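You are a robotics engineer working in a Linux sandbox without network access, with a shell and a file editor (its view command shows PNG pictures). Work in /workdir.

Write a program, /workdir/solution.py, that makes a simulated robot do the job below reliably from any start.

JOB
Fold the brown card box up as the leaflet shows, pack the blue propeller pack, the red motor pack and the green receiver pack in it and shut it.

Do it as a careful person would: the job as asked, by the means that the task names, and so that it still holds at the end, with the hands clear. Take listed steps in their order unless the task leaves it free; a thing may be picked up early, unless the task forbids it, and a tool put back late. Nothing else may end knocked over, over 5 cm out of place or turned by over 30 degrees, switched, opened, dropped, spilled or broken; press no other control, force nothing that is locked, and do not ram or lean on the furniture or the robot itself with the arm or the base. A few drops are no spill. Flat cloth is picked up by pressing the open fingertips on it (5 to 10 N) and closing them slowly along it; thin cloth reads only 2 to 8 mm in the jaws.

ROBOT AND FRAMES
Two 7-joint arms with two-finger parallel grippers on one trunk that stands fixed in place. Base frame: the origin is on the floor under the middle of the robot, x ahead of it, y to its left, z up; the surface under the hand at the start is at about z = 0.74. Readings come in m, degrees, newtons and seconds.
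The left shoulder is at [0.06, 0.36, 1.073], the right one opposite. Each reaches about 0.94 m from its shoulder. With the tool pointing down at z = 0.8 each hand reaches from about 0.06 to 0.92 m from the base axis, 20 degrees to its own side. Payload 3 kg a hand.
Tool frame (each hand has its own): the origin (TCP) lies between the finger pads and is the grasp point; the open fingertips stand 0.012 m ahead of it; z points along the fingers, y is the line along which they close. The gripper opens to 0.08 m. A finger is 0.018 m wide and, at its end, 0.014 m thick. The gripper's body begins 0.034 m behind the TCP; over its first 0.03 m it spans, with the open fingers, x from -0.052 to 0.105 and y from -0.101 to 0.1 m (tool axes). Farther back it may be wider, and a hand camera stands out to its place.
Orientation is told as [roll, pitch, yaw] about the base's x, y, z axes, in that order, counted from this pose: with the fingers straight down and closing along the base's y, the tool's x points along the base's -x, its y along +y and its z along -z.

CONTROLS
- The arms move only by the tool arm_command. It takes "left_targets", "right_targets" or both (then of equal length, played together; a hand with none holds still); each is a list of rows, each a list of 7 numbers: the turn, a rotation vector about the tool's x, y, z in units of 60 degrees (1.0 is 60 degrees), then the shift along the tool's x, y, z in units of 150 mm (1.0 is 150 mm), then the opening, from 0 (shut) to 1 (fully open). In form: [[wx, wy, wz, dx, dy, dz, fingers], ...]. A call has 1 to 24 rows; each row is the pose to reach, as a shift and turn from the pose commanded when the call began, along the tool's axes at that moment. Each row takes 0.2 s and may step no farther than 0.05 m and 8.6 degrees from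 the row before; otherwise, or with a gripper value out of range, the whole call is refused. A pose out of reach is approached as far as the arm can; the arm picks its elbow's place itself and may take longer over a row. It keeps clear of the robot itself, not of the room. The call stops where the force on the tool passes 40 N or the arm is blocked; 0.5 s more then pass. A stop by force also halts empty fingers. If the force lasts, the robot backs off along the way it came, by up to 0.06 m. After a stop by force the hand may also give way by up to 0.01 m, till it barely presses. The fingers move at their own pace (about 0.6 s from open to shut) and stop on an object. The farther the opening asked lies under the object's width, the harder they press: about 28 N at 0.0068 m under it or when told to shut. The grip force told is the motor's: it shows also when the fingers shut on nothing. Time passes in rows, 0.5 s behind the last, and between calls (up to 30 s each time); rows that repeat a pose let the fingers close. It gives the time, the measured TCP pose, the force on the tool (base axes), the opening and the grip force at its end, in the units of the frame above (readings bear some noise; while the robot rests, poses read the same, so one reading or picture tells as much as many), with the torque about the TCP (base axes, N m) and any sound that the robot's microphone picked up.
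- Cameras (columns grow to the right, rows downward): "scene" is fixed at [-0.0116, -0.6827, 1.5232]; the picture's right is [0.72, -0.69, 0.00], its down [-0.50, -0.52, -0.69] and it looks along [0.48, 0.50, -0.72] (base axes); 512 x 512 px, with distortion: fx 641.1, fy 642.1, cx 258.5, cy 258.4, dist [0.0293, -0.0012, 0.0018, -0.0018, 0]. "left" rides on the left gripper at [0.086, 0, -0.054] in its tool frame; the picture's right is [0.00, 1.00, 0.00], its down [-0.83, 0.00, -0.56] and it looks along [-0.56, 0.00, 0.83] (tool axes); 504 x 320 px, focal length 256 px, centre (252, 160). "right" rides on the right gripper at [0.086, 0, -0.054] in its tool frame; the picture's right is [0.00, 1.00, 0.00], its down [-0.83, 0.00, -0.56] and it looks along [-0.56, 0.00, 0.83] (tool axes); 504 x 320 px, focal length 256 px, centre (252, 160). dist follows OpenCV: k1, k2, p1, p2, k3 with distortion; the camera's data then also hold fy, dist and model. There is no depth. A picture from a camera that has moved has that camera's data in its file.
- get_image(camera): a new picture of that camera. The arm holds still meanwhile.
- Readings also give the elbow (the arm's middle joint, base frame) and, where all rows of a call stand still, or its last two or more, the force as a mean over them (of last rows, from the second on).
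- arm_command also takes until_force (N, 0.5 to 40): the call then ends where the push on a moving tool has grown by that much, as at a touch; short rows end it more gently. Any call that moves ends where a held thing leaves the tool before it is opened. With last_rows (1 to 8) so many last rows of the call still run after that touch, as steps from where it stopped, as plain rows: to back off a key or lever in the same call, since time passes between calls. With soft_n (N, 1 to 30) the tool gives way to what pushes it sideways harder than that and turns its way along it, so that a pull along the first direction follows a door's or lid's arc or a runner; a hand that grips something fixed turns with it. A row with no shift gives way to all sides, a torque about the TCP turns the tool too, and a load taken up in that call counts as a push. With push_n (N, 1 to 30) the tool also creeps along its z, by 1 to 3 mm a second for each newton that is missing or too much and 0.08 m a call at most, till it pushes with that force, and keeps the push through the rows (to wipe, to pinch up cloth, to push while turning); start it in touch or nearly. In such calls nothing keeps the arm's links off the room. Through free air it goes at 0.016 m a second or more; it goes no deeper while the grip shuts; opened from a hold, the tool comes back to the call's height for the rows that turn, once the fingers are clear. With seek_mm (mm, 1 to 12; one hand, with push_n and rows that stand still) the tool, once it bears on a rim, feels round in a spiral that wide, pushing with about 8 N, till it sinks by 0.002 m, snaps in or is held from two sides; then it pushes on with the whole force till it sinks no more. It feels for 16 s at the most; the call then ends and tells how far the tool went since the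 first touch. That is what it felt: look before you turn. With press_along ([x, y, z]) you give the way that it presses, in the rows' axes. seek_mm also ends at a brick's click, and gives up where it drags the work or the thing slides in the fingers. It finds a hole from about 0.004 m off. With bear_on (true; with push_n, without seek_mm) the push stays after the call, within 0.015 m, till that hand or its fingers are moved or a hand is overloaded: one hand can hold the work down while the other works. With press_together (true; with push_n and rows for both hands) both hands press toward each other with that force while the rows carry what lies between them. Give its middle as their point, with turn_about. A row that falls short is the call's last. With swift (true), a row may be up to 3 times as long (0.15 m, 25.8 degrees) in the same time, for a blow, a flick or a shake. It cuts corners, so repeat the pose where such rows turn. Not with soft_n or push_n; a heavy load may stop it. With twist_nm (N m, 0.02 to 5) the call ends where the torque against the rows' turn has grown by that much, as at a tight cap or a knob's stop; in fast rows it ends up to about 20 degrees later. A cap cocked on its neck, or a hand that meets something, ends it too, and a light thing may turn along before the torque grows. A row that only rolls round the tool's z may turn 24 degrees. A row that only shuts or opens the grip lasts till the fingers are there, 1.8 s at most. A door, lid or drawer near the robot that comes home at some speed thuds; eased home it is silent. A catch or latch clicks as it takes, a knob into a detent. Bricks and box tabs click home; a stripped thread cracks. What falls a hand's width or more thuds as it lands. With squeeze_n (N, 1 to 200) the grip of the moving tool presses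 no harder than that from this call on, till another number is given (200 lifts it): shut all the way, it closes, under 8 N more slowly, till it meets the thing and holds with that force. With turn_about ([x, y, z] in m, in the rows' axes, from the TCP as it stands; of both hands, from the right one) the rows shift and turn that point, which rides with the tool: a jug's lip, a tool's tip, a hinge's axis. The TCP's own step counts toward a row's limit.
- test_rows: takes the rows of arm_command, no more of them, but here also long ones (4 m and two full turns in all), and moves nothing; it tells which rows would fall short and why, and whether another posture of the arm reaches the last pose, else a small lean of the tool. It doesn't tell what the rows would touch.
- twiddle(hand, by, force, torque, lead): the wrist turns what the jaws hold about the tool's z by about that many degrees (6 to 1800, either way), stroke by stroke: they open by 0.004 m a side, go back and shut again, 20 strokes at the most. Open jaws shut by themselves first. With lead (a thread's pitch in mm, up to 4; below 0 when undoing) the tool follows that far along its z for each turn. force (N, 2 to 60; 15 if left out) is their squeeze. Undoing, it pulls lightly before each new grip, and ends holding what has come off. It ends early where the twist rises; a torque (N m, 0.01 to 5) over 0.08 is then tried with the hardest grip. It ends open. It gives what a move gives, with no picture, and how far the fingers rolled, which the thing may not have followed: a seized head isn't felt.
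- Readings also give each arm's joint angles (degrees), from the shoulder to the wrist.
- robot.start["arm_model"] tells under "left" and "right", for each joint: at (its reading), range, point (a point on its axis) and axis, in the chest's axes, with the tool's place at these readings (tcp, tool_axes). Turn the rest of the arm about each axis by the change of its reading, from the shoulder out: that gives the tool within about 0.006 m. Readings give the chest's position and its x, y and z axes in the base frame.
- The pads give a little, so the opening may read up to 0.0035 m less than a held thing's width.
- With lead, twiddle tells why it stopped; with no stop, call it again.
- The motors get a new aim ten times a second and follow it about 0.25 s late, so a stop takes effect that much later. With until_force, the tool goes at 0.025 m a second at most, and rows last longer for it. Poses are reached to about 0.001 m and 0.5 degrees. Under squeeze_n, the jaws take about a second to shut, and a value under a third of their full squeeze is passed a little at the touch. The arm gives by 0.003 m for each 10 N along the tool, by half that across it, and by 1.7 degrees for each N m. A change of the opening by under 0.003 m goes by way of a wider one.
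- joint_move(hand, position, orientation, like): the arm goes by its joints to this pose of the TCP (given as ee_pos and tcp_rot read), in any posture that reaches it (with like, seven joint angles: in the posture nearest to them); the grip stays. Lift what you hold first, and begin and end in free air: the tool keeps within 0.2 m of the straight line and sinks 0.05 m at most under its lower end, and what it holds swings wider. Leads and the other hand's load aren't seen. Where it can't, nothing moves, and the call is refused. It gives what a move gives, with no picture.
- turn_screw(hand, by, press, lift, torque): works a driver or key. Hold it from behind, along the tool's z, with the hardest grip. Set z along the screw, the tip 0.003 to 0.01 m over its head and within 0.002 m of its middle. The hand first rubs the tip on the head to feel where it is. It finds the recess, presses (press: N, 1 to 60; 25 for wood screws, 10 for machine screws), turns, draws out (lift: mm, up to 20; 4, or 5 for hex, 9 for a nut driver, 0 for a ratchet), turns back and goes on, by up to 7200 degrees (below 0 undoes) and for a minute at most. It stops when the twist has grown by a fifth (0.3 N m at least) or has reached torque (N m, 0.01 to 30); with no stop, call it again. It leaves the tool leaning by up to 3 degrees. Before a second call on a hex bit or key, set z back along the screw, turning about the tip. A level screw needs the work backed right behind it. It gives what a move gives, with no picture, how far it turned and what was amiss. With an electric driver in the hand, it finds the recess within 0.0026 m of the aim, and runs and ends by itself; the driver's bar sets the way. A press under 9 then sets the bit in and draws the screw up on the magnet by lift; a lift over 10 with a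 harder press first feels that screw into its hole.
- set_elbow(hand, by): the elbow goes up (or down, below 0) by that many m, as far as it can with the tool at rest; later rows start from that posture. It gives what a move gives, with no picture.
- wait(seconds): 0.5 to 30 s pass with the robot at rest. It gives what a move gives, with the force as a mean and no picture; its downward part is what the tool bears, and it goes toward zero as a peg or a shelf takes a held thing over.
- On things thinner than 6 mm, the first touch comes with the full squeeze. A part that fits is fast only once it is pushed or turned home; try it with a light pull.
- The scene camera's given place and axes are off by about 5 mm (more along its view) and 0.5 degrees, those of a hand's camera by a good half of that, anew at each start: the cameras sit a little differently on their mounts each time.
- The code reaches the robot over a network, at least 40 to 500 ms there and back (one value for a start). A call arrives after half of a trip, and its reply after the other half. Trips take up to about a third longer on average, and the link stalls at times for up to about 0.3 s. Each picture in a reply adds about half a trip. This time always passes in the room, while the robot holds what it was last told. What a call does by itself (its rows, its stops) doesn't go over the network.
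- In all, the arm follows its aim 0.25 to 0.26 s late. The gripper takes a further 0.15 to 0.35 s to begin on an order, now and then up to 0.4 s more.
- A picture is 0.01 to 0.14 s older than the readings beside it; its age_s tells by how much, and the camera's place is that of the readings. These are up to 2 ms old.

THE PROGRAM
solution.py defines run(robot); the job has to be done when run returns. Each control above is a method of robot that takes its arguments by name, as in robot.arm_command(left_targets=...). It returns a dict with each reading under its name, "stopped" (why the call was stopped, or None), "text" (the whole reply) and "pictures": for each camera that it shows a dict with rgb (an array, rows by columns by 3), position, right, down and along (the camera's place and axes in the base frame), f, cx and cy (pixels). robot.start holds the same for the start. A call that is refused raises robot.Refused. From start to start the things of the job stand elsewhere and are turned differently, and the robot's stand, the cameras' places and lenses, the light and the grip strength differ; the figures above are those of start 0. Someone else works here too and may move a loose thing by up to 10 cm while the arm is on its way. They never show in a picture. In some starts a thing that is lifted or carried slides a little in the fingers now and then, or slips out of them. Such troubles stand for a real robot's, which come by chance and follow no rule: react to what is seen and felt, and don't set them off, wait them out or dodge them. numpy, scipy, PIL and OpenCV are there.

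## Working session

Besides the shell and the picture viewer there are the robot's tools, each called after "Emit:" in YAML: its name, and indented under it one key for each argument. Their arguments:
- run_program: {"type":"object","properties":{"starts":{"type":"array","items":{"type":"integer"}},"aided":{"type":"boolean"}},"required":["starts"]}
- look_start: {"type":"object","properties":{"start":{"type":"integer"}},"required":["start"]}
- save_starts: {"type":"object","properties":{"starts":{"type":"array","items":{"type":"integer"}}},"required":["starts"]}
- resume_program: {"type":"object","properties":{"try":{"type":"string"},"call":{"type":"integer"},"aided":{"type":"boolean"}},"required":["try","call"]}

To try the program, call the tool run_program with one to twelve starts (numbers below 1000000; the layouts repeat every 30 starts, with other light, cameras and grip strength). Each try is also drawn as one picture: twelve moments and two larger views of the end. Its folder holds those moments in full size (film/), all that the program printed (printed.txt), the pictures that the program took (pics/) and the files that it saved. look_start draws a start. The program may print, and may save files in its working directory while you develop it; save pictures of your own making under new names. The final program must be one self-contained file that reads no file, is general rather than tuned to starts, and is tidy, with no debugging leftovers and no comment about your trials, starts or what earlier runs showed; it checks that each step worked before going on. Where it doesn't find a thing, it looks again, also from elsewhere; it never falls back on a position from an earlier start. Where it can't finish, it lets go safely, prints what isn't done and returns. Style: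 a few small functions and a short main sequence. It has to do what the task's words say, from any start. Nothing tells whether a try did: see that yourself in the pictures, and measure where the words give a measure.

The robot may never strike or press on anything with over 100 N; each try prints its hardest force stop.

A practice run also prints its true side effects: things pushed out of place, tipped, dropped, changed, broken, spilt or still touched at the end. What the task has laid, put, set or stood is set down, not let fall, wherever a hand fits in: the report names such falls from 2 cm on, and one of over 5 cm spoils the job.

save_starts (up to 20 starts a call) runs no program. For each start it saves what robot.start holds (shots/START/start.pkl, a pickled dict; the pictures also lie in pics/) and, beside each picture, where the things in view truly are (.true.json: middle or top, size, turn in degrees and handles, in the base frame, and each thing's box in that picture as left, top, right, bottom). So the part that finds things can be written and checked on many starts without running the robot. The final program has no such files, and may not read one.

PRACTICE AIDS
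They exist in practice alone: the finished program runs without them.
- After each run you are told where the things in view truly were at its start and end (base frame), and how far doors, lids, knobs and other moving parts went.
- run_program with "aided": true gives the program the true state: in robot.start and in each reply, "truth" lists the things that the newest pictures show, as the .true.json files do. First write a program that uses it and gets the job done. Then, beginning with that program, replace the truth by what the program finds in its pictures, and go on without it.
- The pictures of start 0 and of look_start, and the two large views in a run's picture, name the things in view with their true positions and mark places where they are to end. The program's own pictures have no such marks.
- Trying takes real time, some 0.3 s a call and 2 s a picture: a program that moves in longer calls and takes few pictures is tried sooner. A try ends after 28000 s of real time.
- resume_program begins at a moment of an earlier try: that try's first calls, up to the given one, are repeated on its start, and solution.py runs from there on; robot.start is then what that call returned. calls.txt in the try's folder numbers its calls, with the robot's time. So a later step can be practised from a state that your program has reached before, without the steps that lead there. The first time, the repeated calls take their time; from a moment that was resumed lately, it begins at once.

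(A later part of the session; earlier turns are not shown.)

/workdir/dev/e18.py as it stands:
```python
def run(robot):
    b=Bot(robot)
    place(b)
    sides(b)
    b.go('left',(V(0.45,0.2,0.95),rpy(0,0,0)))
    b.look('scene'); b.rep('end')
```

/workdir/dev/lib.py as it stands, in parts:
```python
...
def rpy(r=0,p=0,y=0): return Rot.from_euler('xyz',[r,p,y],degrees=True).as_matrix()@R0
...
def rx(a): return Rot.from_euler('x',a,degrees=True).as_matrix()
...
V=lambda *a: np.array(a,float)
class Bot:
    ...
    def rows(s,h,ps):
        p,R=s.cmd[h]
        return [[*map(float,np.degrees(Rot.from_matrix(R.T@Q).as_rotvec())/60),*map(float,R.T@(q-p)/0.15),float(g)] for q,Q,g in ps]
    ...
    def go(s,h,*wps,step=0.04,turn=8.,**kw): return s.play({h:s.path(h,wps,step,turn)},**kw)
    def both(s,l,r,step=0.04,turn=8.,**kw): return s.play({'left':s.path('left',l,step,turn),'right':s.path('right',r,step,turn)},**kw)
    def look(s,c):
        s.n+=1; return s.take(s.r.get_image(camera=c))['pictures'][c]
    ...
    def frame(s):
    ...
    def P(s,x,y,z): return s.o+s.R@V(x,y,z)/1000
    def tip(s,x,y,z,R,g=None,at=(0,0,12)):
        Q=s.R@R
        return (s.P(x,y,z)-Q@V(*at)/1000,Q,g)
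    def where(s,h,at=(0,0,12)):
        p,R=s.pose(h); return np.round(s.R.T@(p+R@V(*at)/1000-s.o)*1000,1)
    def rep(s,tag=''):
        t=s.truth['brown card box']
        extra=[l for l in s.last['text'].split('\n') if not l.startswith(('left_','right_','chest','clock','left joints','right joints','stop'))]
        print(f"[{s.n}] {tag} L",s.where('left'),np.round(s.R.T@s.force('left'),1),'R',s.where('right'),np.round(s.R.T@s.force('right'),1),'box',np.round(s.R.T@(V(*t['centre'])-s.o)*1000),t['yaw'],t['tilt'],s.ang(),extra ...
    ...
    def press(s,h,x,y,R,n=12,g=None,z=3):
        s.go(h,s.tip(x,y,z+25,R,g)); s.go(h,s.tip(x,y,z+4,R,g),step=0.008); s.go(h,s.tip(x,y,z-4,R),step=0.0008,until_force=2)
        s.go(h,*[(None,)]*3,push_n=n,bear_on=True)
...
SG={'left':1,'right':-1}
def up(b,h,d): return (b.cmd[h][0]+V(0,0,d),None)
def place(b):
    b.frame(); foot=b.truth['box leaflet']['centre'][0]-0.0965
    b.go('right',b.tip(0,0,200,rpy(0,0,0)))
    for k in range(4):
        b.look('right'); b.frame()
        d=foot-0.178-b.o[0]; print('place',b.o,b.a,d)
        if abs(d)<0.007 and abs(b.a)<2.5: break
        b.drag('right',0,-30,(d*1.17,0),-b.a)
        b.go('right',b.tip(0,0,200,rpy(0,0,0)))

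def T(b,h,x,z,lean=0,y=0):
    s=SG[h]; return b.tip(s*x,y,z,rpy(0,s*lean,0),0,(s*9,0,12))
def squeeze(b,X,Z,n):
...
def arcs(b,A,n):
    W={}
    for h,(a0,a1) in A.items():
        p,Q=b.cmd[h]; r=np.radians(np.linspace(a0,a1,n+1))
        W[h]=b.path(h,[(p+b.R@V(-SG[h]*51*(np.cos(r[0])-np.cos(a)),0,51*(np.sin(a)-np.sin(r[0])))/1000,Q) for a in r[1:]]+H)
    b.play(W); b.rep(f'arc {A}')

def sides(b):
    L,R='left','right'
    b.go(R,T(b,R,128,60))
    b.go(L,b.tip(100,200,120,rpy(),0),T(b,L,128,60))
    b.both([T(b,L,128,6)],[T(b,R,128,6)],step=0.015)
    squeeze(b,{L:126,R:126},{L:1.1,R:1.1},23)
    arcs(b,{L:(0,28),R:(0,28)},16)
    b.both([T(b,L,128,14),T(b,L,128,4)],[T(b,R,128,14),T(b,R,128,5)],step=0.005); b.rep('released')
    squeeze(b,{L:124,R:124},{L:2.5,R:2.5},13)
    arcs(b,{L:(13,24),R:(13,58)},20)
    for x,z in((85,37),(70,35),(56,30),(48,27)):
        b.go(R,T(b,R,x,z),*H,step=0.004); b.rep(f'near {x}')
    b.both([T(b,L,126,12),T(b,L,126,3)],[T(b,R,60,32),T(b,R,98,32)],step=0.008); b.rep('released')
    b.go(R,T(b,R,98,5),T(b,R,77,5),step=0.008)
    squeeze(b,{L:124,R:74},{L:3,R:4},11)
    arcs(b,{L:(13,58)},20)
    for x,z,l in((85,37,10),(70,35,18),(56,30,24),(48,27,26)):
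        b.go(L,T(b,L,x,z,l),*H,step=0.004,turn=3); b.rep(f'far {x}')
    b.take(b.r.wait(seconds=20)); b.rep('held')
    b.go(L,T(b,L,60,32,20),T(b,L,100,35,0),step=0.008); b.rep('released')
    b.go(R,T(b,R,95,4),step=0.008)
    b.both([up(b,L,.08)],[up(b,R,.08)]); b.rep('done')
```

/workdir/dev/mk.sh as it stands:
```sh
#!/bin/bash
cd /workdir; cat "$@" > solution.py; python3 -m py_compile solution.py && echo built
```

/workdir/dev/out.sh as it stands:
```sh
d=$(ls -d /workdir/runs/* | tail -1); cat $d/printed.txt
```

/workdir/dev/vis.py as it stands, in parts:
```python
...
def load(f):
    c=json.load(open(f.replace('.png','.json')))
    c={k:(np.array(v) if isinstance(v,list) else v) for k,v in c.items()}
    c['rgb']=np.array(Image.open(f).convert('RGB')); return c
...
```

Emit:
run_program:
  starts: [0]
  aided: true

```text
start 0: the program ran to its end; ended at 123 s after 63 calls; force stops 1, the hardest at 42 N; side effects: none; picture: runs/023_start0/film.png
truly, at the start (base frame, m): brown card box middle [0.48, -0.162, 0.741], turned -178.0 degrees; blue propeller pack middle [0.34, 0.184, 0.749], turned -122.0 degrees; brown card box inside top [0.48, -0.164, 0.743], turned -178.0 degrees; red motor pack middle [0.422, 0.145, 0.75], turned 77.0 degrees; green receiver pack middle [0.606, 0.153, 0.748], turned 20.0 degrees; box leaflet middle [0.699, -0.17, 0.873], turned -90.0 degrees; brown card box left side middle [0.577, -0.159, 0.741], turned to -0.0 degrees (shut 90.0, open 0.0); brown card box left back ear middle [0.581, -0.27, 0.741], turned to 0.0 degrees (shut 90.0, open 0.0); brown card box back wall middle [0.484, -0.274, 0.741], turned to -0.0 degrees (shut 90.0, open 0.0); brown card box left front ear middle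 [0.573, -0.046, 0.741], turned to -0.0 degrees (shut 90.0, open 0.0); brown card box inner wall middle [0.473, 0.007, 0.741], turned to 0.0 degrees (shut 90.0, open 0.0); brown card box front wall middle [0.476, -0.05, 0.741], turned to -0.0 degrees (shut 90.0, open 0.0); brown card box right side middle [0.383, -0.166, 0.741], turned to -0.0 degrees (shut 90.0, open 0.0); brown card box wall top middle [0.475, -0.021, 0.741], turned to -0.0 degrees (shut 90.0, open 0.0); brown card box right back ear middle [0.387, -0.277, 0.741], turned to 0.0 degrees (shut 90.0, open 0.0); brown card box left lid wing middle [0.575, -0.382, 0.741], turned to 0.0 degrees (shut 90.0, open 0.0)
truly, at the end (base frame, m): brown card box middle [0.44, -0.162, 0.741], turned -180.0 degrees; brown card box inside top [0.44, -0.163, 0.743], turned -180.0 degrees; red motor pack middle [0.422, 0.145, 0.75], turned 77.0 degrees; green receiver pack middle [0.606, 0.153, 0.748], turned 20.0 degrees; brown card box right side middle [0.354, -0.162, 0.762], turned to 53.3 degrees (shut 90.0, open 0.0); brown card box right back ear middle [0.354, -0.274, 0.762], turned to 0.5 degrees (shut 90.0, open 0.0); brown card box right front ear middle [0.353, -0.05, 0.762], turned to 0.0 degrees (shut 90.0, open 0.0); brown card box back wall middle [0.441, -0.274, 0.742], turned to 0.0 degrees (shut 90.0, open 0.0); brown card box front wall middle [0.44, -0.049, 0.742], turned to 0.1 degrees (shut 90.0, open 0.0); brown card box wall top middle [0.44, -0.02, 0.742], turned to -0.0 degrees (shut 90.0, open 0.0); brown card box inner wall middle [0.439, 0.008, 0.742], turned to -0.0 degrees (shut 90.0, open 0.0); brown card box left side middle [0.535, -0.161, 0.753], turned to 25.7 degrees (shut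 90.0, open 0.0); brown card box right lid wing middle [0.355, -0.385, 0.742], turned to 0.1 degrees (shut 90.0, open 0.0); brown card box left back ear middle [0.535, -0.273, 0.753], turned to 0.1 degrees (shut 90.0, open 0.0); brown card box left front ear middle [0.534, -0.049, 0.753], turned to -0.0 degrees (shut 90.0, open 0.0); brown card box lid middle [0.442, -0.381, 0.742], turned to -0.0 degrees (shut 90.0, open 0.0)
truly, parts that move: brown card box left side turns from 90 (shut) to 0 (open) degrees: -0 at the start, -0 to 54.1 on the way, 25.7 at the end; brown card box left back ear turns from 90 (shut) to 0 (open) degrees: 0 at the start, 0 to 0.2 on the way, 0.1 at the end; brown card box back wall turns from 90 (shut) to 0 (open) degrees: -0 at the start, -0.1 to 0.4 on the way, 0 at the end; brown card box left front ear turns from 90 (shut) to 0 (open) degrees: -0 at the start, -0 to -0 on the way, -0 at the end; brown card box inner wall turns from 90 (shut) to 0 (open) degrees: 0 at the start, 0 to 0 on the way, -0 at the end; brown card box front wall turns from 90 (shut) to 0 (open) degrees: -0 at the start, -0 to 0.4 on the way, 0.1 at the end; brown card box right side turns from 90 (shut) to 0 (open) degrees: -0 at the start, -0 to 92.3 on the way, 53.3 at the end; brown card box wall top turns from 90 (shut) to 0 (open) degrees: -0 at the start, -0 to -0 on the way, -0 at the end
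99.1  -0.5  32.9] [-5.5 -0.4  7.4] box [-5. -2.  1.] -178.0 0 ls=23 rs=75 
[40] near 70 L [123.1  -0.2  11.3] [ 6.1 -1.5  1.4] R [-90.3  -0.4  34.7] [-4.9  0.1 13.7] box [-5. -2.  1.] -178.0 0 ls=23 rs=85 ['right hand out of reach, approached as far as the arm can: row 4 (row 4: the arm would meet the other arm; short by 0.007 m and 0.0 degrees)']
[41] near 56 L [123.1  -0.2  11.3] [ 6.8 -0.1 -0.1] R [-90.3  -0.4  34.7] [-4.5 -0.2 12.8] box [-5. -2.  1.] -178.0 0 ls=23 rs=85 ['right hand out of reach, approached as far as the arm can: row 1 (row 1: the arm would meet the other arm; short by 0.004 m and 0.0 degrees)']
[42] near 48 L [123.1  -0.2  11.3] [ 7.  -0.7 -0.2] R [-90.3  -0.4  34.7] [-4.6 -0.2 13.7] box [-5. -2.  1.] -178.0 0 ls=23 rs=85 ['right hand out of reach, approached as far as the arm can: row 1 (row 1: the arm would meet the other arm; short by 0.004 m and 0.0 degrees)']
[43] released L [135.7   0.2   2.8] [0.  0.1 0.8] R [-107.3   -0.8   28.2] [-0.5  0.1 -0.5] box [ 4. -1.  2.] -178.0 0 ls=9 rs=53 
  stop: row 7 (right hand): the force on the tool passed its limit at 42
[48] down L [133.9   0.1   3.5] [7.4 2.4 3. ] R [-82.6   0.4   6.1] [-3.4 -3.2 16.4] box [ 3. -1.  1.] -179.0 0 ls=3 rs=87 
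[52] in 4 L [133.5   0.1   3.9] [16.1  0.5  2.4] R [-79.2   0.9   6. ] [-9.7 -6.1 35.5] box [2. 0. 1.] -180.0 0 ls=3 rs=92 
[53] arc {'left': (13, 58)} L [112.8   0.4  42.6] [16.7  6.2 16. ] R [-79.6   1.2   6. ] [-10.9  -5.3  35.4] box [2. 0. 1.] -180.0 0 ls=54 rs=92 
[54] far 85 L [109.4   2.4  43.4] [ 0.  -0.1 -0.1] R [-79.3   1.3   6. ] [-9.9 -4.9 34.9] box [2. 0. 1.] -180.0 0 ls=26 rs=92 
[55] far 70 L [93.8  1.9 40.4] [0.1 0.  0.1] R [-79.1   1.3   5.9] [-9.1 -4.6 34.7] box [2. 0. 1.] -179.0 0 ls=26 rs=92 
[56] far 56 L [80.2  1.6 34.4] [-0.1  0.3  0.3] R [-78.9   1.5   5.9] [-8.2 -4.6 34.6] box [2. 1. 1.] -179.0 0 ls=26 rs=92 
[57] far 48 L [72.3  1.1 30. ] [ 0.2 -0.   0.2] R [-78.7   1.6   5.9] [-7.9 -4.3 34.3] box [3. 1. 1.] -179.0 0 ls=26 rs=92 
[57] held L [72.4  1.2 30. ] [ 0. -0.  0.] R [-77.3   2.4   5.8] [-6.5 -3.7 33.6] box [4. 2. 1.] -179.0 0 ls=26 rs=92 
[58] released L [125.    2.7  43.9] [ 0.2 -0.1  0.4] R [-77.2   2.5   5.8] [-6.2 -3.4 33.5] box [4. 2. 1.] -179.0 0 ls=26 rs=92 
[60] done L [123.5   2.4 122.6] [ 0.3 -0.1 -0.4] R [-106.3    0.1   82.7] [-0.4  0.2 -0.4] box [12. -1.  1.] -180.0 0 ls=26 rs=53 
[62] end L [ 38.1 363.8 202.7] [0.5 0.3 0.7] R [-107.     0.8   83. ] [-0.5  0.   0.4] box [12. -1.  1.] -180.0 0 ls=26 rs=53
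```

```bash
cd /workdir; dev/out.sh | head -14 | cut -c1-200
```

```text
place [ 0.4798 -0.1624  0.74  ] 1.9959372193773675 -0.05529815612506572
drag -> [ 0.4276 -0.1614  0.74  ] 1.0561720743529293
place [ 0.4276 -0.1614  0.74  ] 1.0803286544656032 -0.0030987415058016943
[17] down L [135.5   0.4   1. ] [-0.3  0.2 -0.6] R [-134.5    0.4    0.7] [ 0.8  0.5 -0.1] box [0. 0. 1.] -179.0 0  
[26] in 9 L [132.9   4.3   1.8] [26.2  0.1 -0.2] R [-129.    -1.6    1.1] [-26.6  -0.    1.9] box [2. 1. 2.] -178.0 0  
[27] arc {'left': (0, 28), 'right': (0, 28)} L [126.2   2.7  29.5] [20.4  2.8  7.7] R [-121.7   -1.3   25.3] [-25.1  -0.3   7.7] box [3. 0. 1.] -178.0 0 ls=34 rs=28 
[28] released L [138.1   0.1   3.6] [-0.4 -0.2 -0.1] R [-140.7   -1.1   -0.9] [0.2 0.4 0.8] box [ 2. -1.  2.] -179.0 0 ls=14 rs=11 
[32] down L [132.9  -0.6   1.9] [ 0.3 -0.1  0.9] R [-133.5   -0.2    3.2] [ 0.3  0.3 -0.5] box [ 2. -1.  2.] -179.0 0 ls=13 rs=11 
[37] in 5 L [130.2  -0.1   4. ] [12.7 -0.6  2.8] R [-129.5    0.1    2.7] [-13.6   0.8   1.4] box [ 0. -1.  1.] -178.0 0 ls=15 rs=11 
[38] arc {'left': (13, 24), 'right': (13, 58)} L [123.2  -0.2  11.3] [ 6.4 -0.2  0.9] R [-103.4    0.1   34.8] [-5.  -0.1  2.8] box [-5. -1.  1.] -178.0 0 ls=23 rs=70 
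[39] near 85 L [123.2  -0.2  11.3] [ 6.2 -0.6  0.2] R [-99.1  -0.5  32.9] [-5.5 -0.4  7.4] box [-5. -2.  1.] -178.0 0 ls=23 rs=75 
[40] near 70 L [123.1  -0.2  11.3] [ 6.1 -1.5  1.4] R [-90.3  -0.4  34.7] [-4.9  0.1 13.7] box [-5. -2.  1.] -178.0 0 ls=23 rs=85 ['right hand out of reach, approached as far as the arm can: row 4 (ro
[41] near 56 L [123.1  -0.2  11.3] [ 6.8 -0.1 -0.1] R [-90.3  -0.4  34.7] [-4.5 -0.2 12.8] box [-5. -2.  1.] -178.0 0 ls=23 rs=85 ['right hand out of reach, approached as far as the arm can: row 1 (ro
[42] near 48 L [123.1  -0.2  11.3] [ 7.  -0.7 -0.2] R [-90.3  -0.4  34.7] [-4.6 -0.2 13.7] box [-5. -2.  1.] -178.0 0 ls=23 rs=85 ['right hand out of reach, approached as far as the arm can: row 1 (ro
```

```bash
cd /workdir; cat > dev/e19.py <<'E'
def run(robot):
    b=Bot(robot); b.R=np.eye(3); first=True
    def TT(h,x,z,lean=0,roll=0):
        s=SG[h]; return b.tip(s*x,0,z,rx(-roll)@rpy(0,s*lean,0),0,(s*9,0,12))
    def test(L,R):
        nonlocal first
        r=robot.test_rows(left_targets=b.rows('left',L),right_targets=b.rows('right',R))
        if first: print(r); first=False
        return r['text']
    for x in(0.36,0.43,0.52):
      for y in(-0.25,-0.16,-0.08,0):
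        b.o=V(x,y,0.74)
        for rl,rr in((0,0),(18,0),(18,-15)):
            xs=(122,100,80,65,50,40,30)
            pre=[b.tip(100,200,150,rpy(),0)]
            L=pre+[TT('left',122,100,0,rl)]+[TT('left',118,11,0,rl)]*len(xs)
            R=[TT('right',122,100,0,rr)]*2+[TT('right',v,z,0,rr) for v,z in zip(xs,(3,30,42,42,36,30,18))]
            a=test(L,R)
            L=pre+[TT('left',122,100,0,rl)]+[TT('left',v,z,l,rl) for v,z,l in zip(xs,(3,30,42,42,36,30,18),(0,5,12,20,25,28,30))]
            R=[TT('right',122,100,0,rr)]*2+[TT('right',73,9,0,rr)]*len(xs)
            c=test(L,R)
            print(x,y,rl,rr,'|',a[:260].replace('\n',' '),'|',c[:260].replace('\n',' '))
E
dev/mk.sh dev/lib.py dev/e19.py
```

```text
built
```

Emit:
run_program:
  starts: [0]
  aided: true

```text
start 0: the program ran to its end; ended at 18 s after 72 calls; force stops 0; side effects: none; picture: runs/024_start0/film.png
truly, at the start (base frame, m): brown card box middle [0.48, -0.162, 0.741], turned -178.0 degrees; blue propeller pack middle [0.34, 0.184, 0.749], turned -122.0 degrees; brown card box inside top [0.48, -0.164, 0.743], turned -178.0 degrees; red motor pack middle [0.422, 0.145, 0.75], turned 77.0 degrees; green receiver pack middle [0.606, 0.153, 0.748], turned 20.0 degrees; box leaflet middle [0.699, -0.17, 0.873], turned -90.0 degrees; brown card box left side middle [0.577, -0.159, 0.741], turned to -0.0 degrees (shut 90.0, open 0.0); brown card box left back ear middle [0.581, -0.27, 0.741], turned to 0.0 degrees (shut 90.0, open 0.0); brown card box back wall middle [0.484, -0.274, 0.741], turned to -0.0 degrees (shut 90.0, open 0.0); brown card box left front ear middle [0.573, -0.046, 0.741], turned to -0.0 degrees (shut 90.0, open 0.0); brown card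 box inner wall middle [0.473, 0.007, 0.741], turned to 0.0 degrees (shut 90.0, open 0.0); brown card box front wall middle [0.476, -0.05, 0.741], turned to -0.0 degrees (shut 90.0, open 0.0); brown card box right side middle [0.383, -0.166, 0.741], turned to -0.0 degrees (shut 90.0, open 0.0); brown card box wall top middle [0.475, -0.021, 0.741], turned to -0.0 degrees (shut 90.0, open 0.0); brown card box right back ear middle [0.387, -0.277, 0.741], turned to 0.0 degrees (shut 90.0, open 0.0); brown card box left lid wing middle [0.575, -0.382, 0.741], turned to 0.0 degrees (shut 90.0, open 0.0)
truly, at the end (base frame, m): brown card box middle [0.48, -0.162, 0.741], turned -178.0 degrees; blue propeller pack middle [0.34, 0.184, 0.749], turned -122.0 degrees; brown card box inside top [0.48, -0.164, 0.743], turned -178.0 degrees; red motor pack middle [0.422, 0.145, 0.75], turned 77.0 degrees; green receiver pack middle [0.606, 0.153, 0.748], turned 20.0 degrees; box leaflet middle [0.699, -0.17, 0.873], turned -90.0 degrees; brown card box left side middle [0.577, -0.159, 0.741], turned to -0.0 degrees (shut 90.0, open 0.0); brown card box left back ear middle [0.581, -0.27, 0.741], turned to 0.0 degrees (shut 90.0, open 0.0); brown card box back wall middle [0.484, -0.274, 0.741], turned to -0.0 degrees (shut 90.0, open 0.0); brown card box left front ear middle [0.573, -0.046, 0.741], turned to -0.0 degrees (shut 90.0, open 0.0); brown card box inner wall middle [0.473, 0.007, 0.741], turned to 0.0 degrees (shut 90.0, open 0.0); brown card box front wall middle [0.476, -0.05, 0.741], turned to -0.0 degrees (shut 90.0, open 0.0); brown card box right side middle [0.383, -0.166, 0.741], turned to -0.0 degrees (shut 90.0, open 0.0); brown card box wall top middle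 [0.475, -0.021, 0.741], turned to -0.0 degrees (shut 90.0, open 0.0); brown card box right back ear middle [0.387, -0.277, 0.741], turned to 0.0 degrees (shut 90.0, open 0.0); brown card box left lid wing middle [0.575, -0.382, 0.741], turned to 0.0 degrees (shut 90.0, open 0.0)
truly, parts that move: brown card box left side turns from 90 (shut) to 0 (open) degrees: -0 at the start, -0 to -0 on the way, -0 at the end; brown card box left back ear turns from 90 (shut) to 0 (open) degrees: 0 at the start, 0 to 0 on the way, 0 at the end; brown card box back wall turns from 90 (shut) to 0 (open) degrees: -0 at the start, -0 to -0 on the way, -0 at the end; brown card box left front ear turns from 90 (shut) to 0 (open) degrees: -0 at the start, -0 to -0 on the way, -0 at the end; brown card box inner wall turns from 90 (shut) to 0 (open) degrees: 0 at the start, 0 to 0 on the way, 0 at the end; brown card box front wall turns from 90 (shut) to 0 (open) degrees: -0 at the start, -0 to -0 on the way, -0 at the end; brown card box right side turns from 90 (shut) to 0 (open) degrees: -0 at the start, -0 to -0 on the way, -0 at the end; brown card box wall top turns from 90 (shut) to 0 (open) degrees: -0 at the start, -0 to -0 on the way, -0 at the end
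hort by 0. | left hand would fall short: row 3, 6, 7, 8, 9 (row 3: the arm is stretched; short by 0.064 m and 0.0 degrees; no clear posture reaches the last pose from here; it does with the tool turned by [-18.0, -17.0, 17.0] degrees about the base axes)
0.52 -0.25 18 -15 | left hand would fall short: row 3, 4, 5, 6, 7, 8, 9 (row 3: the arm is stretched; short by 0.033 m and 0.0 degrees; no clear posture reaches the last pose from here) | left hand would fall short: row 3, 5, 6, 7, 8, 9 (row 3: the arm is stretched; short by 0.064 m and 0.0 degrees; no clear posture reaches the last pose from here; it does with the tool turned by [-18.0, -17.0, 17.0] degrees about the base axes)
0.52 -0.16 0 0 | right hand would fall short: row 5, 6, 7, 8, 9 (row 5: the arm would meet the other arm; short by 0.011 m and 0.0 degrees; another posture of the arm reaches the last pose) | left hand would fall short: row 8, 9 (row 8: the arm is stretched; short by 0.011 m and 3.0 degrees; no clear posture reaches the last pose from here; it does with the tool turned by [-26.0, 0.0, 15.0] degrees about the base axes)
0.52 -0.16 18 0 | right hand would fall short: row 7, 8, 9 (row 7: the arm would meet the other arm; short by 0.017 m and 0.0 degrees; another posture of the arm reaches the last pose) | every row is in reach
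0.52 -0.16 18 -15 | every row is in reach | every row is in reach
0.52 -0.08 0 0 | right hand would fall short: row 5, 6, 7, 8, 9 (row 5: the arm would meet the other arm; short by 0.015 m and 0.0 degrees; another posture of the arm reaches the last pose) | every row is in reach
0.52 -0.08 18 0 | right hand would fall short: row 6, 7, 8, 9 (row 6: the arm would meet the other arm; short by 0.005 m and 0.0 degrees; another posture of the arm reaches the last pose) | every row is in reach
0.52 -0.08 18 -15 | every row is in reach | every row is in reach
0.52 0 0 0 | right hand would fall short: row 4, 5, 6, 7, 8, 9 (row 4: the arm would meet the other arm; short by 0.004 m and 0.0 degrees; another posture of the arm reaches the last pose) | every row is in reach
0.52 0 18 0 | right hand would fall short: row 6, 7, 8, 9 (row 6: the arm would meet the other arm; short by 0.007 m and 0.0 degrees; another posture of the arm reaches the last pose) | every row is in reach
0.52 0 18 -15 | right hand would fall short: row 9 (row 9: the arm would meet the other arm; short by 0.012 m and 0.0 degrees; another posture of the arm reaches the last pose) | every row is in reach
```

```bash
cd /workdir; cat > dev/short.py <<'E'
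import sys,re
for l in sys.stdin:
    l=l.rstrip()
    l=re.sub(r' hand would fall short: row','',l); l=l.replace('every row is in reach','ok').replace('the arm would meet the','meet').replace('the arm is ','')
    l=re.sub(r'; (another posture|no clear posture|it does with)[^)|]*','',l); l=re.sub(r' m and [\d.]+ degrees','',l); l=re.sub(r'row \d+: ','',l)
    print(l[:200])
E
dev/out.sh | python3 dev/short.py; python3 -c "
import pickle;M=pickle.load(open('/workdir/shots/0/start.pkl','rb'))['arm_model'];print(M['left'])"
```

```text
{'stopped': None, 'text': 'right 1, 2, 3, 4, 5, 6, 8, 9 (joint 2, 4 at its end (1 is at the shoulder); short by 0.072)', 'right hand would fall short': 'row 1, 2, 3, 4, 5, 6, 8, 9 (joint 2, 4 at its e
0.36 -0.25 0 0 | right 1, 2, 3, 4, 5, 6, 8, 9 (joint 2, 4 at its end (1 is at the shoulder); short by 0.072) | right 1, 2, 3, 4 (joint 2, 4 at its end (1 is at the shoulder); short by 0.072)
0.36 -0.25 18 0 | right 1, 2, 3, 4, 5, 6, 8, 9 (joint 2, 4 at its end (1 is at the shoulder); short by 0.072) | right 1, 2, 3, 4 (joint 2, 4 at its end (1 is at the shoulder); short by 0.072)
0.36 -0.25 18 -15 | right 1, 2, 3, 4, 5, 6, 7, 8, 9 (joint 4 at its end (1 is at the shoulder); short by 0.093) | right 1, 2, 3, 4, 5, 6, 7 (joint 4 at its end (1 is at the shoulder); short by 0.093)
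0.36 -0.16 0 0 | right 7, 8, 9 (meet other arm; short by 0.016) | ok
0.36 -0.16 18 0 | right 8, 9 (meet other arm; short by 0.008) | ok
0.36 -0.16 18 -15 | right 1, 2, 3, 8 (joint 4 at its end (1 is at the shoulder); short by 0.054) | right 1, 2, 3 (joint 4 at its end (1 is at the shoulder); short by 0.054)
0.36 -0.08 0 0 | right 6, 7, 8, 9 (meet other arm; short by 0.005) | ok
0.36 -0.08 18 0 | right 7, 8, 9 (meet other arm; short by 0.019) | ok
0.36 -0.08 18 -15 | right 9 (meet other arm; short by 0.007) | ok
0.36 0 0 0 | right 6, 7, 8, 9 (meet other arm; short by 0.013) | ok
0.36 0 18 0 | right 6, 7, 8, 9 (meet other arm; short by 0.005) | ok
0.36 0 18 -15 | right 9 (meet other arm; short by 0.017) | ok
0.43 -0.25 0 0 | right 5, 6, 7, 8, 9 (meet other arm; short by 0.014) | left 8, 9 (stretched; short by 0.011)
0.43 -0.25 18 0 | right 6, 9 (meet other arm; short by 0.01) | ok
0.43 -0.25 18 -15 | right 1, 2, 6, 7, 8, 9 (joint 4 at its end (1 is at the shoulder); short by 0.019) | left 4 (meet other arm; short by 0.011) right 1, 2 (joint 4 at its end (1 is at the shoulder); 
0.43 -0.16 0 0 | right 6, 7, 8, 9 (meet other arm; short by 0.008) | ok
0.43 -0.16 18 0 | right 7, 8, 9 (meet other arm; short by 0.005) | ok
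0.43 -0.16 18 -15 | right 7 (meet other arm; short by 0.017) | left 4 (meet other arm; short by 0.022)
0.43 -0.08 0 0 | right 6, 7, 8, 9 (meet other arm; short by 0.013) | ok
0.43 -0.08 18 0 | right 6, 7, 8, 9 (meet other arm; short by 0.004) | ok
0.43 -0.08 18 -15 | ok | ok
0.43 0 0 0 | right 5, 6, 7, 8, 9 (meet other arm; short by 0.007) | ok
0.43 0 18 0 | right 6, 7, 8, 9 (meet other arm; short by 0.005) | ok
0.43 0 18 -15 | right 9 (meet other arm; short by 0.01) | ok
0.52 -0.25 0 0 | left 2, 3, 4, 5, 6, 7, 8, 9 (stretched; short by 0.055) right 7 (meet other arm; short by 0.01  | left 2, 3, 4, 5, 6, 7, 8, 9 (stretched; short by 0.055)
0.52 -0.25 18 0 | left 3, 4, 5, 6, 7, 8, 9 (stretched; short by 0.033) right 7, 8, 9 (meet other arm; short by 0. | left 3, 6, 7, 8, 9 (stretched; short by 0.064)
0.52 -0.25 18 -15 | left 3, 4, 5, 6, 7, 8, 9 (stretched; short by 0.033) | left 3, 5, 6, 7, 8, 9 (stretched; short by 0.064)
0.52 -0.16 0 0 | right 5, 6, 7, 8, 9 (meet other arm; short by 0.011) | left 8, 9 (stretched; short by 0.011)
0.52 -0.16 18 0 | right 7, 8, 9 (meet other arm; short by 0.017) | ok
0.52 -0.16 18 -15 | ok | ok
0.52 -0.08 0 0 | right 5, 6, 7, 8, 9 (meet other arm; short by 0.015) | ok
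0.52 -0.08 18 0 | right 6, 7, 8, 9 (meet other arm; short by 0.005) | ok
0.52 -0.08 18 -15 | ok | ok
0.52 0 0 0 | right 4, 5, 6, 7, 8, 9 (meet other arm; short by 0.004) | ok
0.52 0 18 0 | right 6, 7, 8, 9 (meet other arm; short by 0.007) | ok
0.52 0 18 -15 | right 9 (meet other arm; short by 0.012) | ok
{'at': [8.44, -10.32, 6.54, 142.19, 1.58, 48.08, 13.84], 'range': [[-164.0, 164.0], [-99.0, 99.0], [-164.0, 164.0], [6.0, 174.0], [-164.0, 164.0], [-33.0, 179.0], [-209.0, 119.0]], 'point': [[0.06, 0.36, 0.0], [0.06, 0.36, 0.0], [0.004, 0.3683, 0.3109], [0.0824, 0.3472, 0.3256], [0.4128, 0.2635, 0.1304], [0.4128, 0.2635, 0.1304], [0.4982, 0.2425, 0.0234]], 'axis': [[0.0, 0.0, -1.0], [0.1468, 0.9892, 0.0], [0.1773, -0.0263, -0.9838], [0.2567, 0.9663, 0.0204], [-0.7225, 0.1778, 0.6681], [0.2389, 0.971, -0.0001], [0.0, 0.0001, 1.0]], 'slides': [False, False, False, False, False, False, False], 'tcp': [0.4982, 0.2425, -0.0766], 'tool_axes': [[-1.0, -0.0004, 0.0001], [-0.0004, 1.0, -0.0001], [0.0, -0.0001, -1.0]]}
```

```bash
cd /workdir; python3 - <<'E'
s=open('dev/lib.py').read()
s=s.replace("foot-0.178","foot-0.163")
s=s[:s.index('def sides(')]
s+='''
def overfold(b,h,lean,last):
    pts=[T(b,h,89,39,lean*0.35)]
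    for a in range(90,last+1,9):
        r=np.radians(a); pts.append(T(b,h,70+42*np.cos(r)+1.5*np.sin(r),1.5+42*np.sin(r)-1.5*np.cos(r),lean*min(1,0.55+(a-90)/100)))
    for i in range(0,len(pts),3):
        b.go(h,*pts[i:i+3],*H,step=0.005,turn=3); b.rep(f'{h} {i}')
def sides(b,last=135):
    L,R='left','right'
    b.go(R,T(b,R,128,60))
    b.go(L,b.tip(100,200,120,rpy(),0),T(b,L,128,60))
    b.both([T(b,L,128,6)],[T(b,R,128,6)],step=0.015)
    squeeze(b,{L:126,R:126},{L:1.1,R:1.1},23)
    arcs(b,{L:(0,28),R:(0,28)},16)
    b.both([T(b,L,128,14),T(b,L,128,4)],[T(b,R,128,14),T(b,R,128,5)],step=0.005); b.rep('released')
    squeeze(b,{L:124,R:124},{L:3,R:3},12)
    arcs(b,{L:(13,36),R:(13,54)},18)
    x=b.where(L,(9,0,12))[0]-71.5-51*np.cos(np.radians(39))-1; print('shift',x); b.o=b.P(x,0,0)
    overfold(b,R,18,last)
    b.both([T(b,L,126,18),T(b,L,126,9)],[T(b,R,60,42,14),T(b,R,98,42,5)],step=0.008); b.rep('released')
    b.go(R,T(b,R,98,9.5,3),T(b,R,76,9.5,3),step=0.008)
    squeeze(b,{L:122,R:74},{L:8,R:9.5},7)
    arcs(b,{L:(19,56)},16)
    x=b.where(R,(-9,0,12))[0]+72; print('shift',x); b.o=b.P(x,0,0)
    overfold(b,L,26,last)
    b.go(L,T(b,L,60,42,20),T(b,L,100,42,0),step=0.008); b.rep('released')
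    b.go(R,T(b,R,95,9.5),step=0.008)
    b.both([up(b,L,.08)],[up(b,R,.08)]); b.rep('done')
'''
open('dev/lib.py','w').write(s)
E
dev/mk.sh dev/lib.py dev/e18.py
```

```text
built
```

Emit:
run_program:
  starts: [0]
  aided: true

```text
start 0: the program ran to its end; ended at 95 s after 54 calls; force stops 1, the hardest at 40 N; side effects: none; picture: runs/025_start0/film.png
truly, at the start (base frame, m): brown card box middle [0.48, -0.162, 0.741], turned -178.0 degrees; blue propeller pack middle [0.34, 0.184, 0.749], turned -122.0 degrees; brown card box inside top [0.48, -0.164, 0.743], turned -178.0 degrees; red motor pack middle [0.422, 0.145, 0.75], turned 77.0 degrees; green receiver pack middle [0.606, 0.153, 0.748], turned 20.0 degrees; box leaflet middle [0.699, -0.17, 0.873], turned -90.0 degrees; brown card box left side middle [0.577, -0.159, 0.741], turned to -0.0 degrees (shut 90.0, open 0.0); brown card box left back ear middle [0.581, -0.27, 0.741], turned to 0.0 degrees (shut 90.0, open 0.0); brown card box back wall middle [0.484, -0.274, 0.741], turned to -0.0 degrees (shut 90.0, open 0.0); brown card box left front ear middle [0.573, -0.046, 0.741], turned to -0.0 degrees (shut 90.0, open 0.0); brown card box inner wall middle [0.473, 0.007, 0.741], turned to 0.0 degrees (shut 90.0, open 0.0); brown card box front wall middle [0.476, -0.05, 0.741], turned to -0.0 degrees (shut 90.0, open 0.0); brown card box right side middle [0.383, -0.166, 0.741], turned to -0.0 degrees (shut 90.0, open 0.0); brown card box wall top middle [0.475, -0.021, 0.741], turned to -0.0 degrees (shut 90.0, open 0.0); brown card box right back ear middle [0.387, -0.277, 0.741], turned to 0.0 degrees (shut 90.0, open 0.0); brown card box left lid wing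 middle [0.575, -0.382, 0.741], turned to 0.0 degrees (shut 90.0, open 0.0)
truly, at the end (base frame, m): brown card box middle [0.456, -0.165, 0.741], turned -179.0 degrees; brown card box inside top [0.456, -0.167, 0.743], turned -179.0 degrees; red motor pack middle [0.422, 0.145, 0.75], turned 77.0 degrees; green receiver pack middle [0.606, 0.153, 0.748], turned 20.0 degrees; brown card box right side middle [0.378, -0.166, 0.766], turned to 75.2 degrees (shut 90.0, open 0.0); brown card box right back ear middle [0.379, -0.277, 0.766], turned to -0.7 degrees (shut 90.0, open 0.0); brown card box right front ear middle [0.376, -0.053, 0.766], turned to -0.7 degrees (shut 90.0, open 0.0); brown card box front wall middle [0.455, -0.053, 0.742], turned to 0.0 degrees (shut 90.0, open 0.0); brown card box back wall middle [0.457, -0.277, 0.741], turned to 0.0 degrees (shut 90.0, open 0.0); brown card box wall top middle [0.454, -0.024, 0.742], turned to -0.0 degrees (shut 90.0, open 0.0); brown card box left side middle [0.535, -0.164, 0.766], turned to 72.5 degrees (shut 90.0, open 0.0); brown card box inner wall middle [0.454, 0.005, 0.742], turned to -0.0 degrees (shut 90.0, open 0.0); brown card box left back ear middle [0.537, -0.276, 0.766], turned to -1.4 degrees (shut 90.0, open 0.0); brown card box left front ear middle [0.535, -0.051, 0.766], turned to -1.3 degrees (shut 90.0, open 0.0); brown card box right lid wing middle [0.371, -0.388, 0.742], turned to 0.4 degrees (shut 90.0, open 0.0); brown card box lid middle [0.458, -0.384, 0.741], turned to -0.0 degrees (shut 90.0, open 0.0)
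truly, parts that move: brown card box left side turns from 90 (shut) to 0 (open) degrees: -0 at the start, -0 to 135.5 on the way, 72.5 at the end; brown card box left back ear turns from 90 (shut) to 0 (open) degrees: 0 at the start, -1.4 to 0.1 on the way, -1.4 at the end; brown card box back wall turns from 90 (shut) to 0 (open) degrees: -0 at the start, -0.4 to 0.1 on the way, 0 at the end; brown card box left front ear turns from 90 (shut) to 0 (open) degrees: -0 at the start, -1.3 to -0 on the way, -1.3 at the end; brown card box inner wall turns from 90 (shut) to 0 (open) degrees: 0 at the start, 0 to 0 on the way, -0 at the end; brown card box front wall turns from 90 (shut) to 0 (open) degrees: -0 at the start, -0 to 0.1 on the way, 0 at the end; brown card box right side turns from 90 (shut) to 0 (open) degrees: -0 at the start, -0 to 139.1 on the way, 75.2 at the end; brown card box wall top turns from 90 (shut) to 0 (open) degrees: -0 at the start, -0 to -0 on the way, -0 at the end
ight': (0, 28)} L [125.9   2.3  29.1] [18.7  2.1  6.7] R [-122.4   -1.8   25.2] [-22.9   1.    6.8] box [3. 1. 1.] -178.0 0 ls=34 rs=28 
[26] released L [136.7  -0.2   4. ] [ 0.1  0.7 -0.3] R [-136.8    0.2    4.5] [ 0.8 -0.  -0.5] box [ 1. -0.  2.] -179.0 0 ls=14 rs=10 
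[27] down L [132.7   0.1   2.4] [-0.  -0.4  0. ] R [-133.     0.3    3.1] [ 0.2  0.4 -0.1] box [ 1. -0.  2.] -179.0 0 ls=14 rs=10 
[32] in 5 L [130.7   0.5   4.7] [12.9 -0.7  2.8] R [-129.1   -0.8    2.2] [-13.7   0.5   1.5] box [ 1. -1.  1.] -178.0 0 ls=15 rs=10 
[33] arc {'left': (13, 36), 'right': (13, 54)} L [121.8   1.   23.8] [11.   0.4  4.4] R [-106.9    0.3   33.2] [-7.9 -0.4  5.1] box [ 1. -0.  1.] -178.0 0 ls=40 rs=58 
shift 0.6655559656944803
[34] right 0 L [117.    0.   20.5] [ 5.  -0.  -0.3] R [-75.1  -0.5  41.1] [-4.9 -0.1 -0.1] box [-7. -1.  8.] -178.0 3 ls=34 rs=112 
[35] right 3 L [116.4  -0.1  20.1] [ 3.7 -0.1 -0.8] R [-56.1   0.1  33.4] [-3.6  0.5  1.8] box [-7. -2.  3.] -178.0 1 ls=31 rs=135 
[36] right 6 L [116.8  -0.2  20.4] [ 4.9 -0.7 -0.4] R [-51.1  -0.1  31.1] [-5.6  0.2  5.2] box [-5. -2.  1.] -178.0 0 ls=35 rs=139 rbe=-5 rfe=-5 
[37] released L [135.3   0.7   9.1] [0.2 0.2 0.6] R [-107.3   -0.6   40.8] [-0.4  0.5  0. ] box [ 5. -2.  1.] -180.0 0 ls=16 rs=75 
[41] down L [131.6  -0.1   7.6] [ 0.7 -1.1 -0.3] R [-83.3   0.3   9.6] [-0.5 -0.5 -0.6] box [ 1. -3.  2.] -179.0 0 ls=15 rs=88 
[45] in 4 L [129.4   0.6   9.1] [8.5 0.5 2.2] R [-80.3  -0.1   9.3] [-8.6  0.1  2.5] box [ 0. -3.  1.] -179.0 0 ls=17 rs=98 
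[46] arc {'left': (19, 56)} L [109.6   0.4  35.8] [ 9.2 -0.7  5.3] R [-80.5  -0.3   9.3] [-8.7 -0.5  3.1] box [-1. -3.  1.] -179.0 0 ls=55 rs=105 
shift 0.5
[47] left 0 L [74.5  0.2 41.7] [3.6 0.1 0.5] R [-79.5  -0.1   9.3] [-4.3 -0.5  1. ] box [ 2. -3.  2.] -179.0 1 ls=102 rs=94 
[48] left 3 L [55.4  0.6 33.9] [4.1 0.3 0.5] R [-79.4  -0.    9.2] [-4.  -0.3  0.7] box [ 2. -3.  2.] -179.0 1 ls=129 rs=94 
[49] left 6 L [51.1  0.1 30.1] [3.9 1.2 2.7] R [-79.5  -0.2   9.2] [-4.  -0.5  0.2] box [ 2. -3.  1.] -179.0 0 ls=136 lbe=-1 lfe=-1 rs=93 
[50] released L [109.5  -0.1  42.3] [-0.3 -0.8  0.3] R [-78.2   0.9   9.4] [-0.7  0.2  0.9] box [12. -4.  2.] -180.0 0 ls=73 lbe=-1 lfe=-1 rs=82 
[52] done L [108.2   0.5 120.9] [0.3 0.2 0. ] R [-103.7   -1.1   89.6] [0.5 0.5 0.9] box [12. -4.  1.] -179.0 0 ls=72 lbe=-1 lfe=-1 rs=75 
[54] end L [ 15.1 361.4 197.1] [-1.  -0.4 -0.6] R [-103.9   -1.2   89.5] [-0.9 -0.8  0.4] box [12. -4.  1.] -179.0 0 ls=72 lbe=-1 lfe=-1 rs=75
```

```bash
cd /workdir; dev/out.sh | head -8 | cut -c1-200
```

```text
place [ 0.4798 -0.1624  0.74  ] 1.9959372193773675 -0.040298156125065765
drag -> [ 0.4429 -0.1617  0.74  ] 1.5746763819866203
place [ 0.4428 -0.1617  0.74  ] 1.4920414670094715 -0.0032633729657277066
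  stop: row 1 (right hand): the force on the tool passed its limit at 40
[16] down L [134.7   0.    0.8] [-0.6 -0.7  0.4] R [-134.9   -0.3    0.6] [-0.4  0.1  0.3] box [ 0. -0.  1.] -179.0 0  
[24] in 8 L [132.7   2.9   2. ] [23.   0.1  0.1] R [-129.3   -1.8    1.3] [-23.6   1.7   3.8] box [1. 1. 2.] -178.0 0  
[25] arc {'left': (0, 28), 'right': (0, 28)} L [125.9   2.3  29.1] [18.7  2.1  6.7] R [-122.4   -1.8   25.2] [-22.9   1.    6.8] box [3. 1. 1.] -178.0 0 ls=34 rs=28 
[26] released L [136.7  -0.2   4. ] [ 0.1  0.7 -0.3] R [-136.8    0.2    4.5] [ 0.8 -0.  -0.5] box [ 1. -0.  2.] -179.0 0 ls=14 rs=10 
```

```bash
cd /workdir; cat >> dev/lib.py <<'E'
def ear(b,h,sx,sy,last=140,z=33):
    def at(a,z=z,out=0):
        a=np.radians(a); d=V(-sx*np.sin(a),sy*np.cos(a)); n=V(sx*np.cos(a),sy*np.sin(a))
        c=V(sx*71.5,sy*83.3)+44*d+(1.5+out+9*abs(n[0])+14*abs(n[1]))*n
        return b.tip(*c,z,rpy(),0)
    b.go(h,at(0,85,24)); b.go(h,at(0,z,24),step=0.02)
    b.go(h,at(0),*H,step=0.008); b.rep(f'ear {sx} {sy} 0')
    for A in (range(10,50,10),range(50,100,10),range(100,last+1,10)):
        b.go(h,*[at(a) for a in A],*H); b.rep(f'   {A[-1]}')
    b.go(h,*[at(a) for a in range(last-15,80,-15)],at(85,85)); b.rep('   off')
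def ears(b):
    L,R='left','right'
    b.look('scene'); b.frame()
    b.press(L,0,172,rpy(0,0,-90),22,1); b.rep('hold')
    ear(b,R,1,-1); ear(b,R,-1,-1)
    b.go(L,up(b,L,0.08)); b.look('scene'); b.frame()
    b.go(R,b.tip(0,-180,100,rpy(0,0,90),1))
    b.press(R,0,-180,rpy(0,0,90),22,1); b.rep('hold')
    ear(b,L,1,1); ear(b,L,-1,1)
E
cat > dev/e20.py <<'E'
def run(robot):
    b=Bot(robot); b.look('scene'); b.frame(); b.rep('start')
    assert b.truth['right side']['now']>65 and b.truth['left side']['now']>65
    ears(b)
    b.go('left',b.tip(0,230,120,rpy()))
    b.look('scene'); b.look('left'); b.rep('end')
E
dev/mk.sh dev/lib.py dev/e20.py
```

```text
built
```

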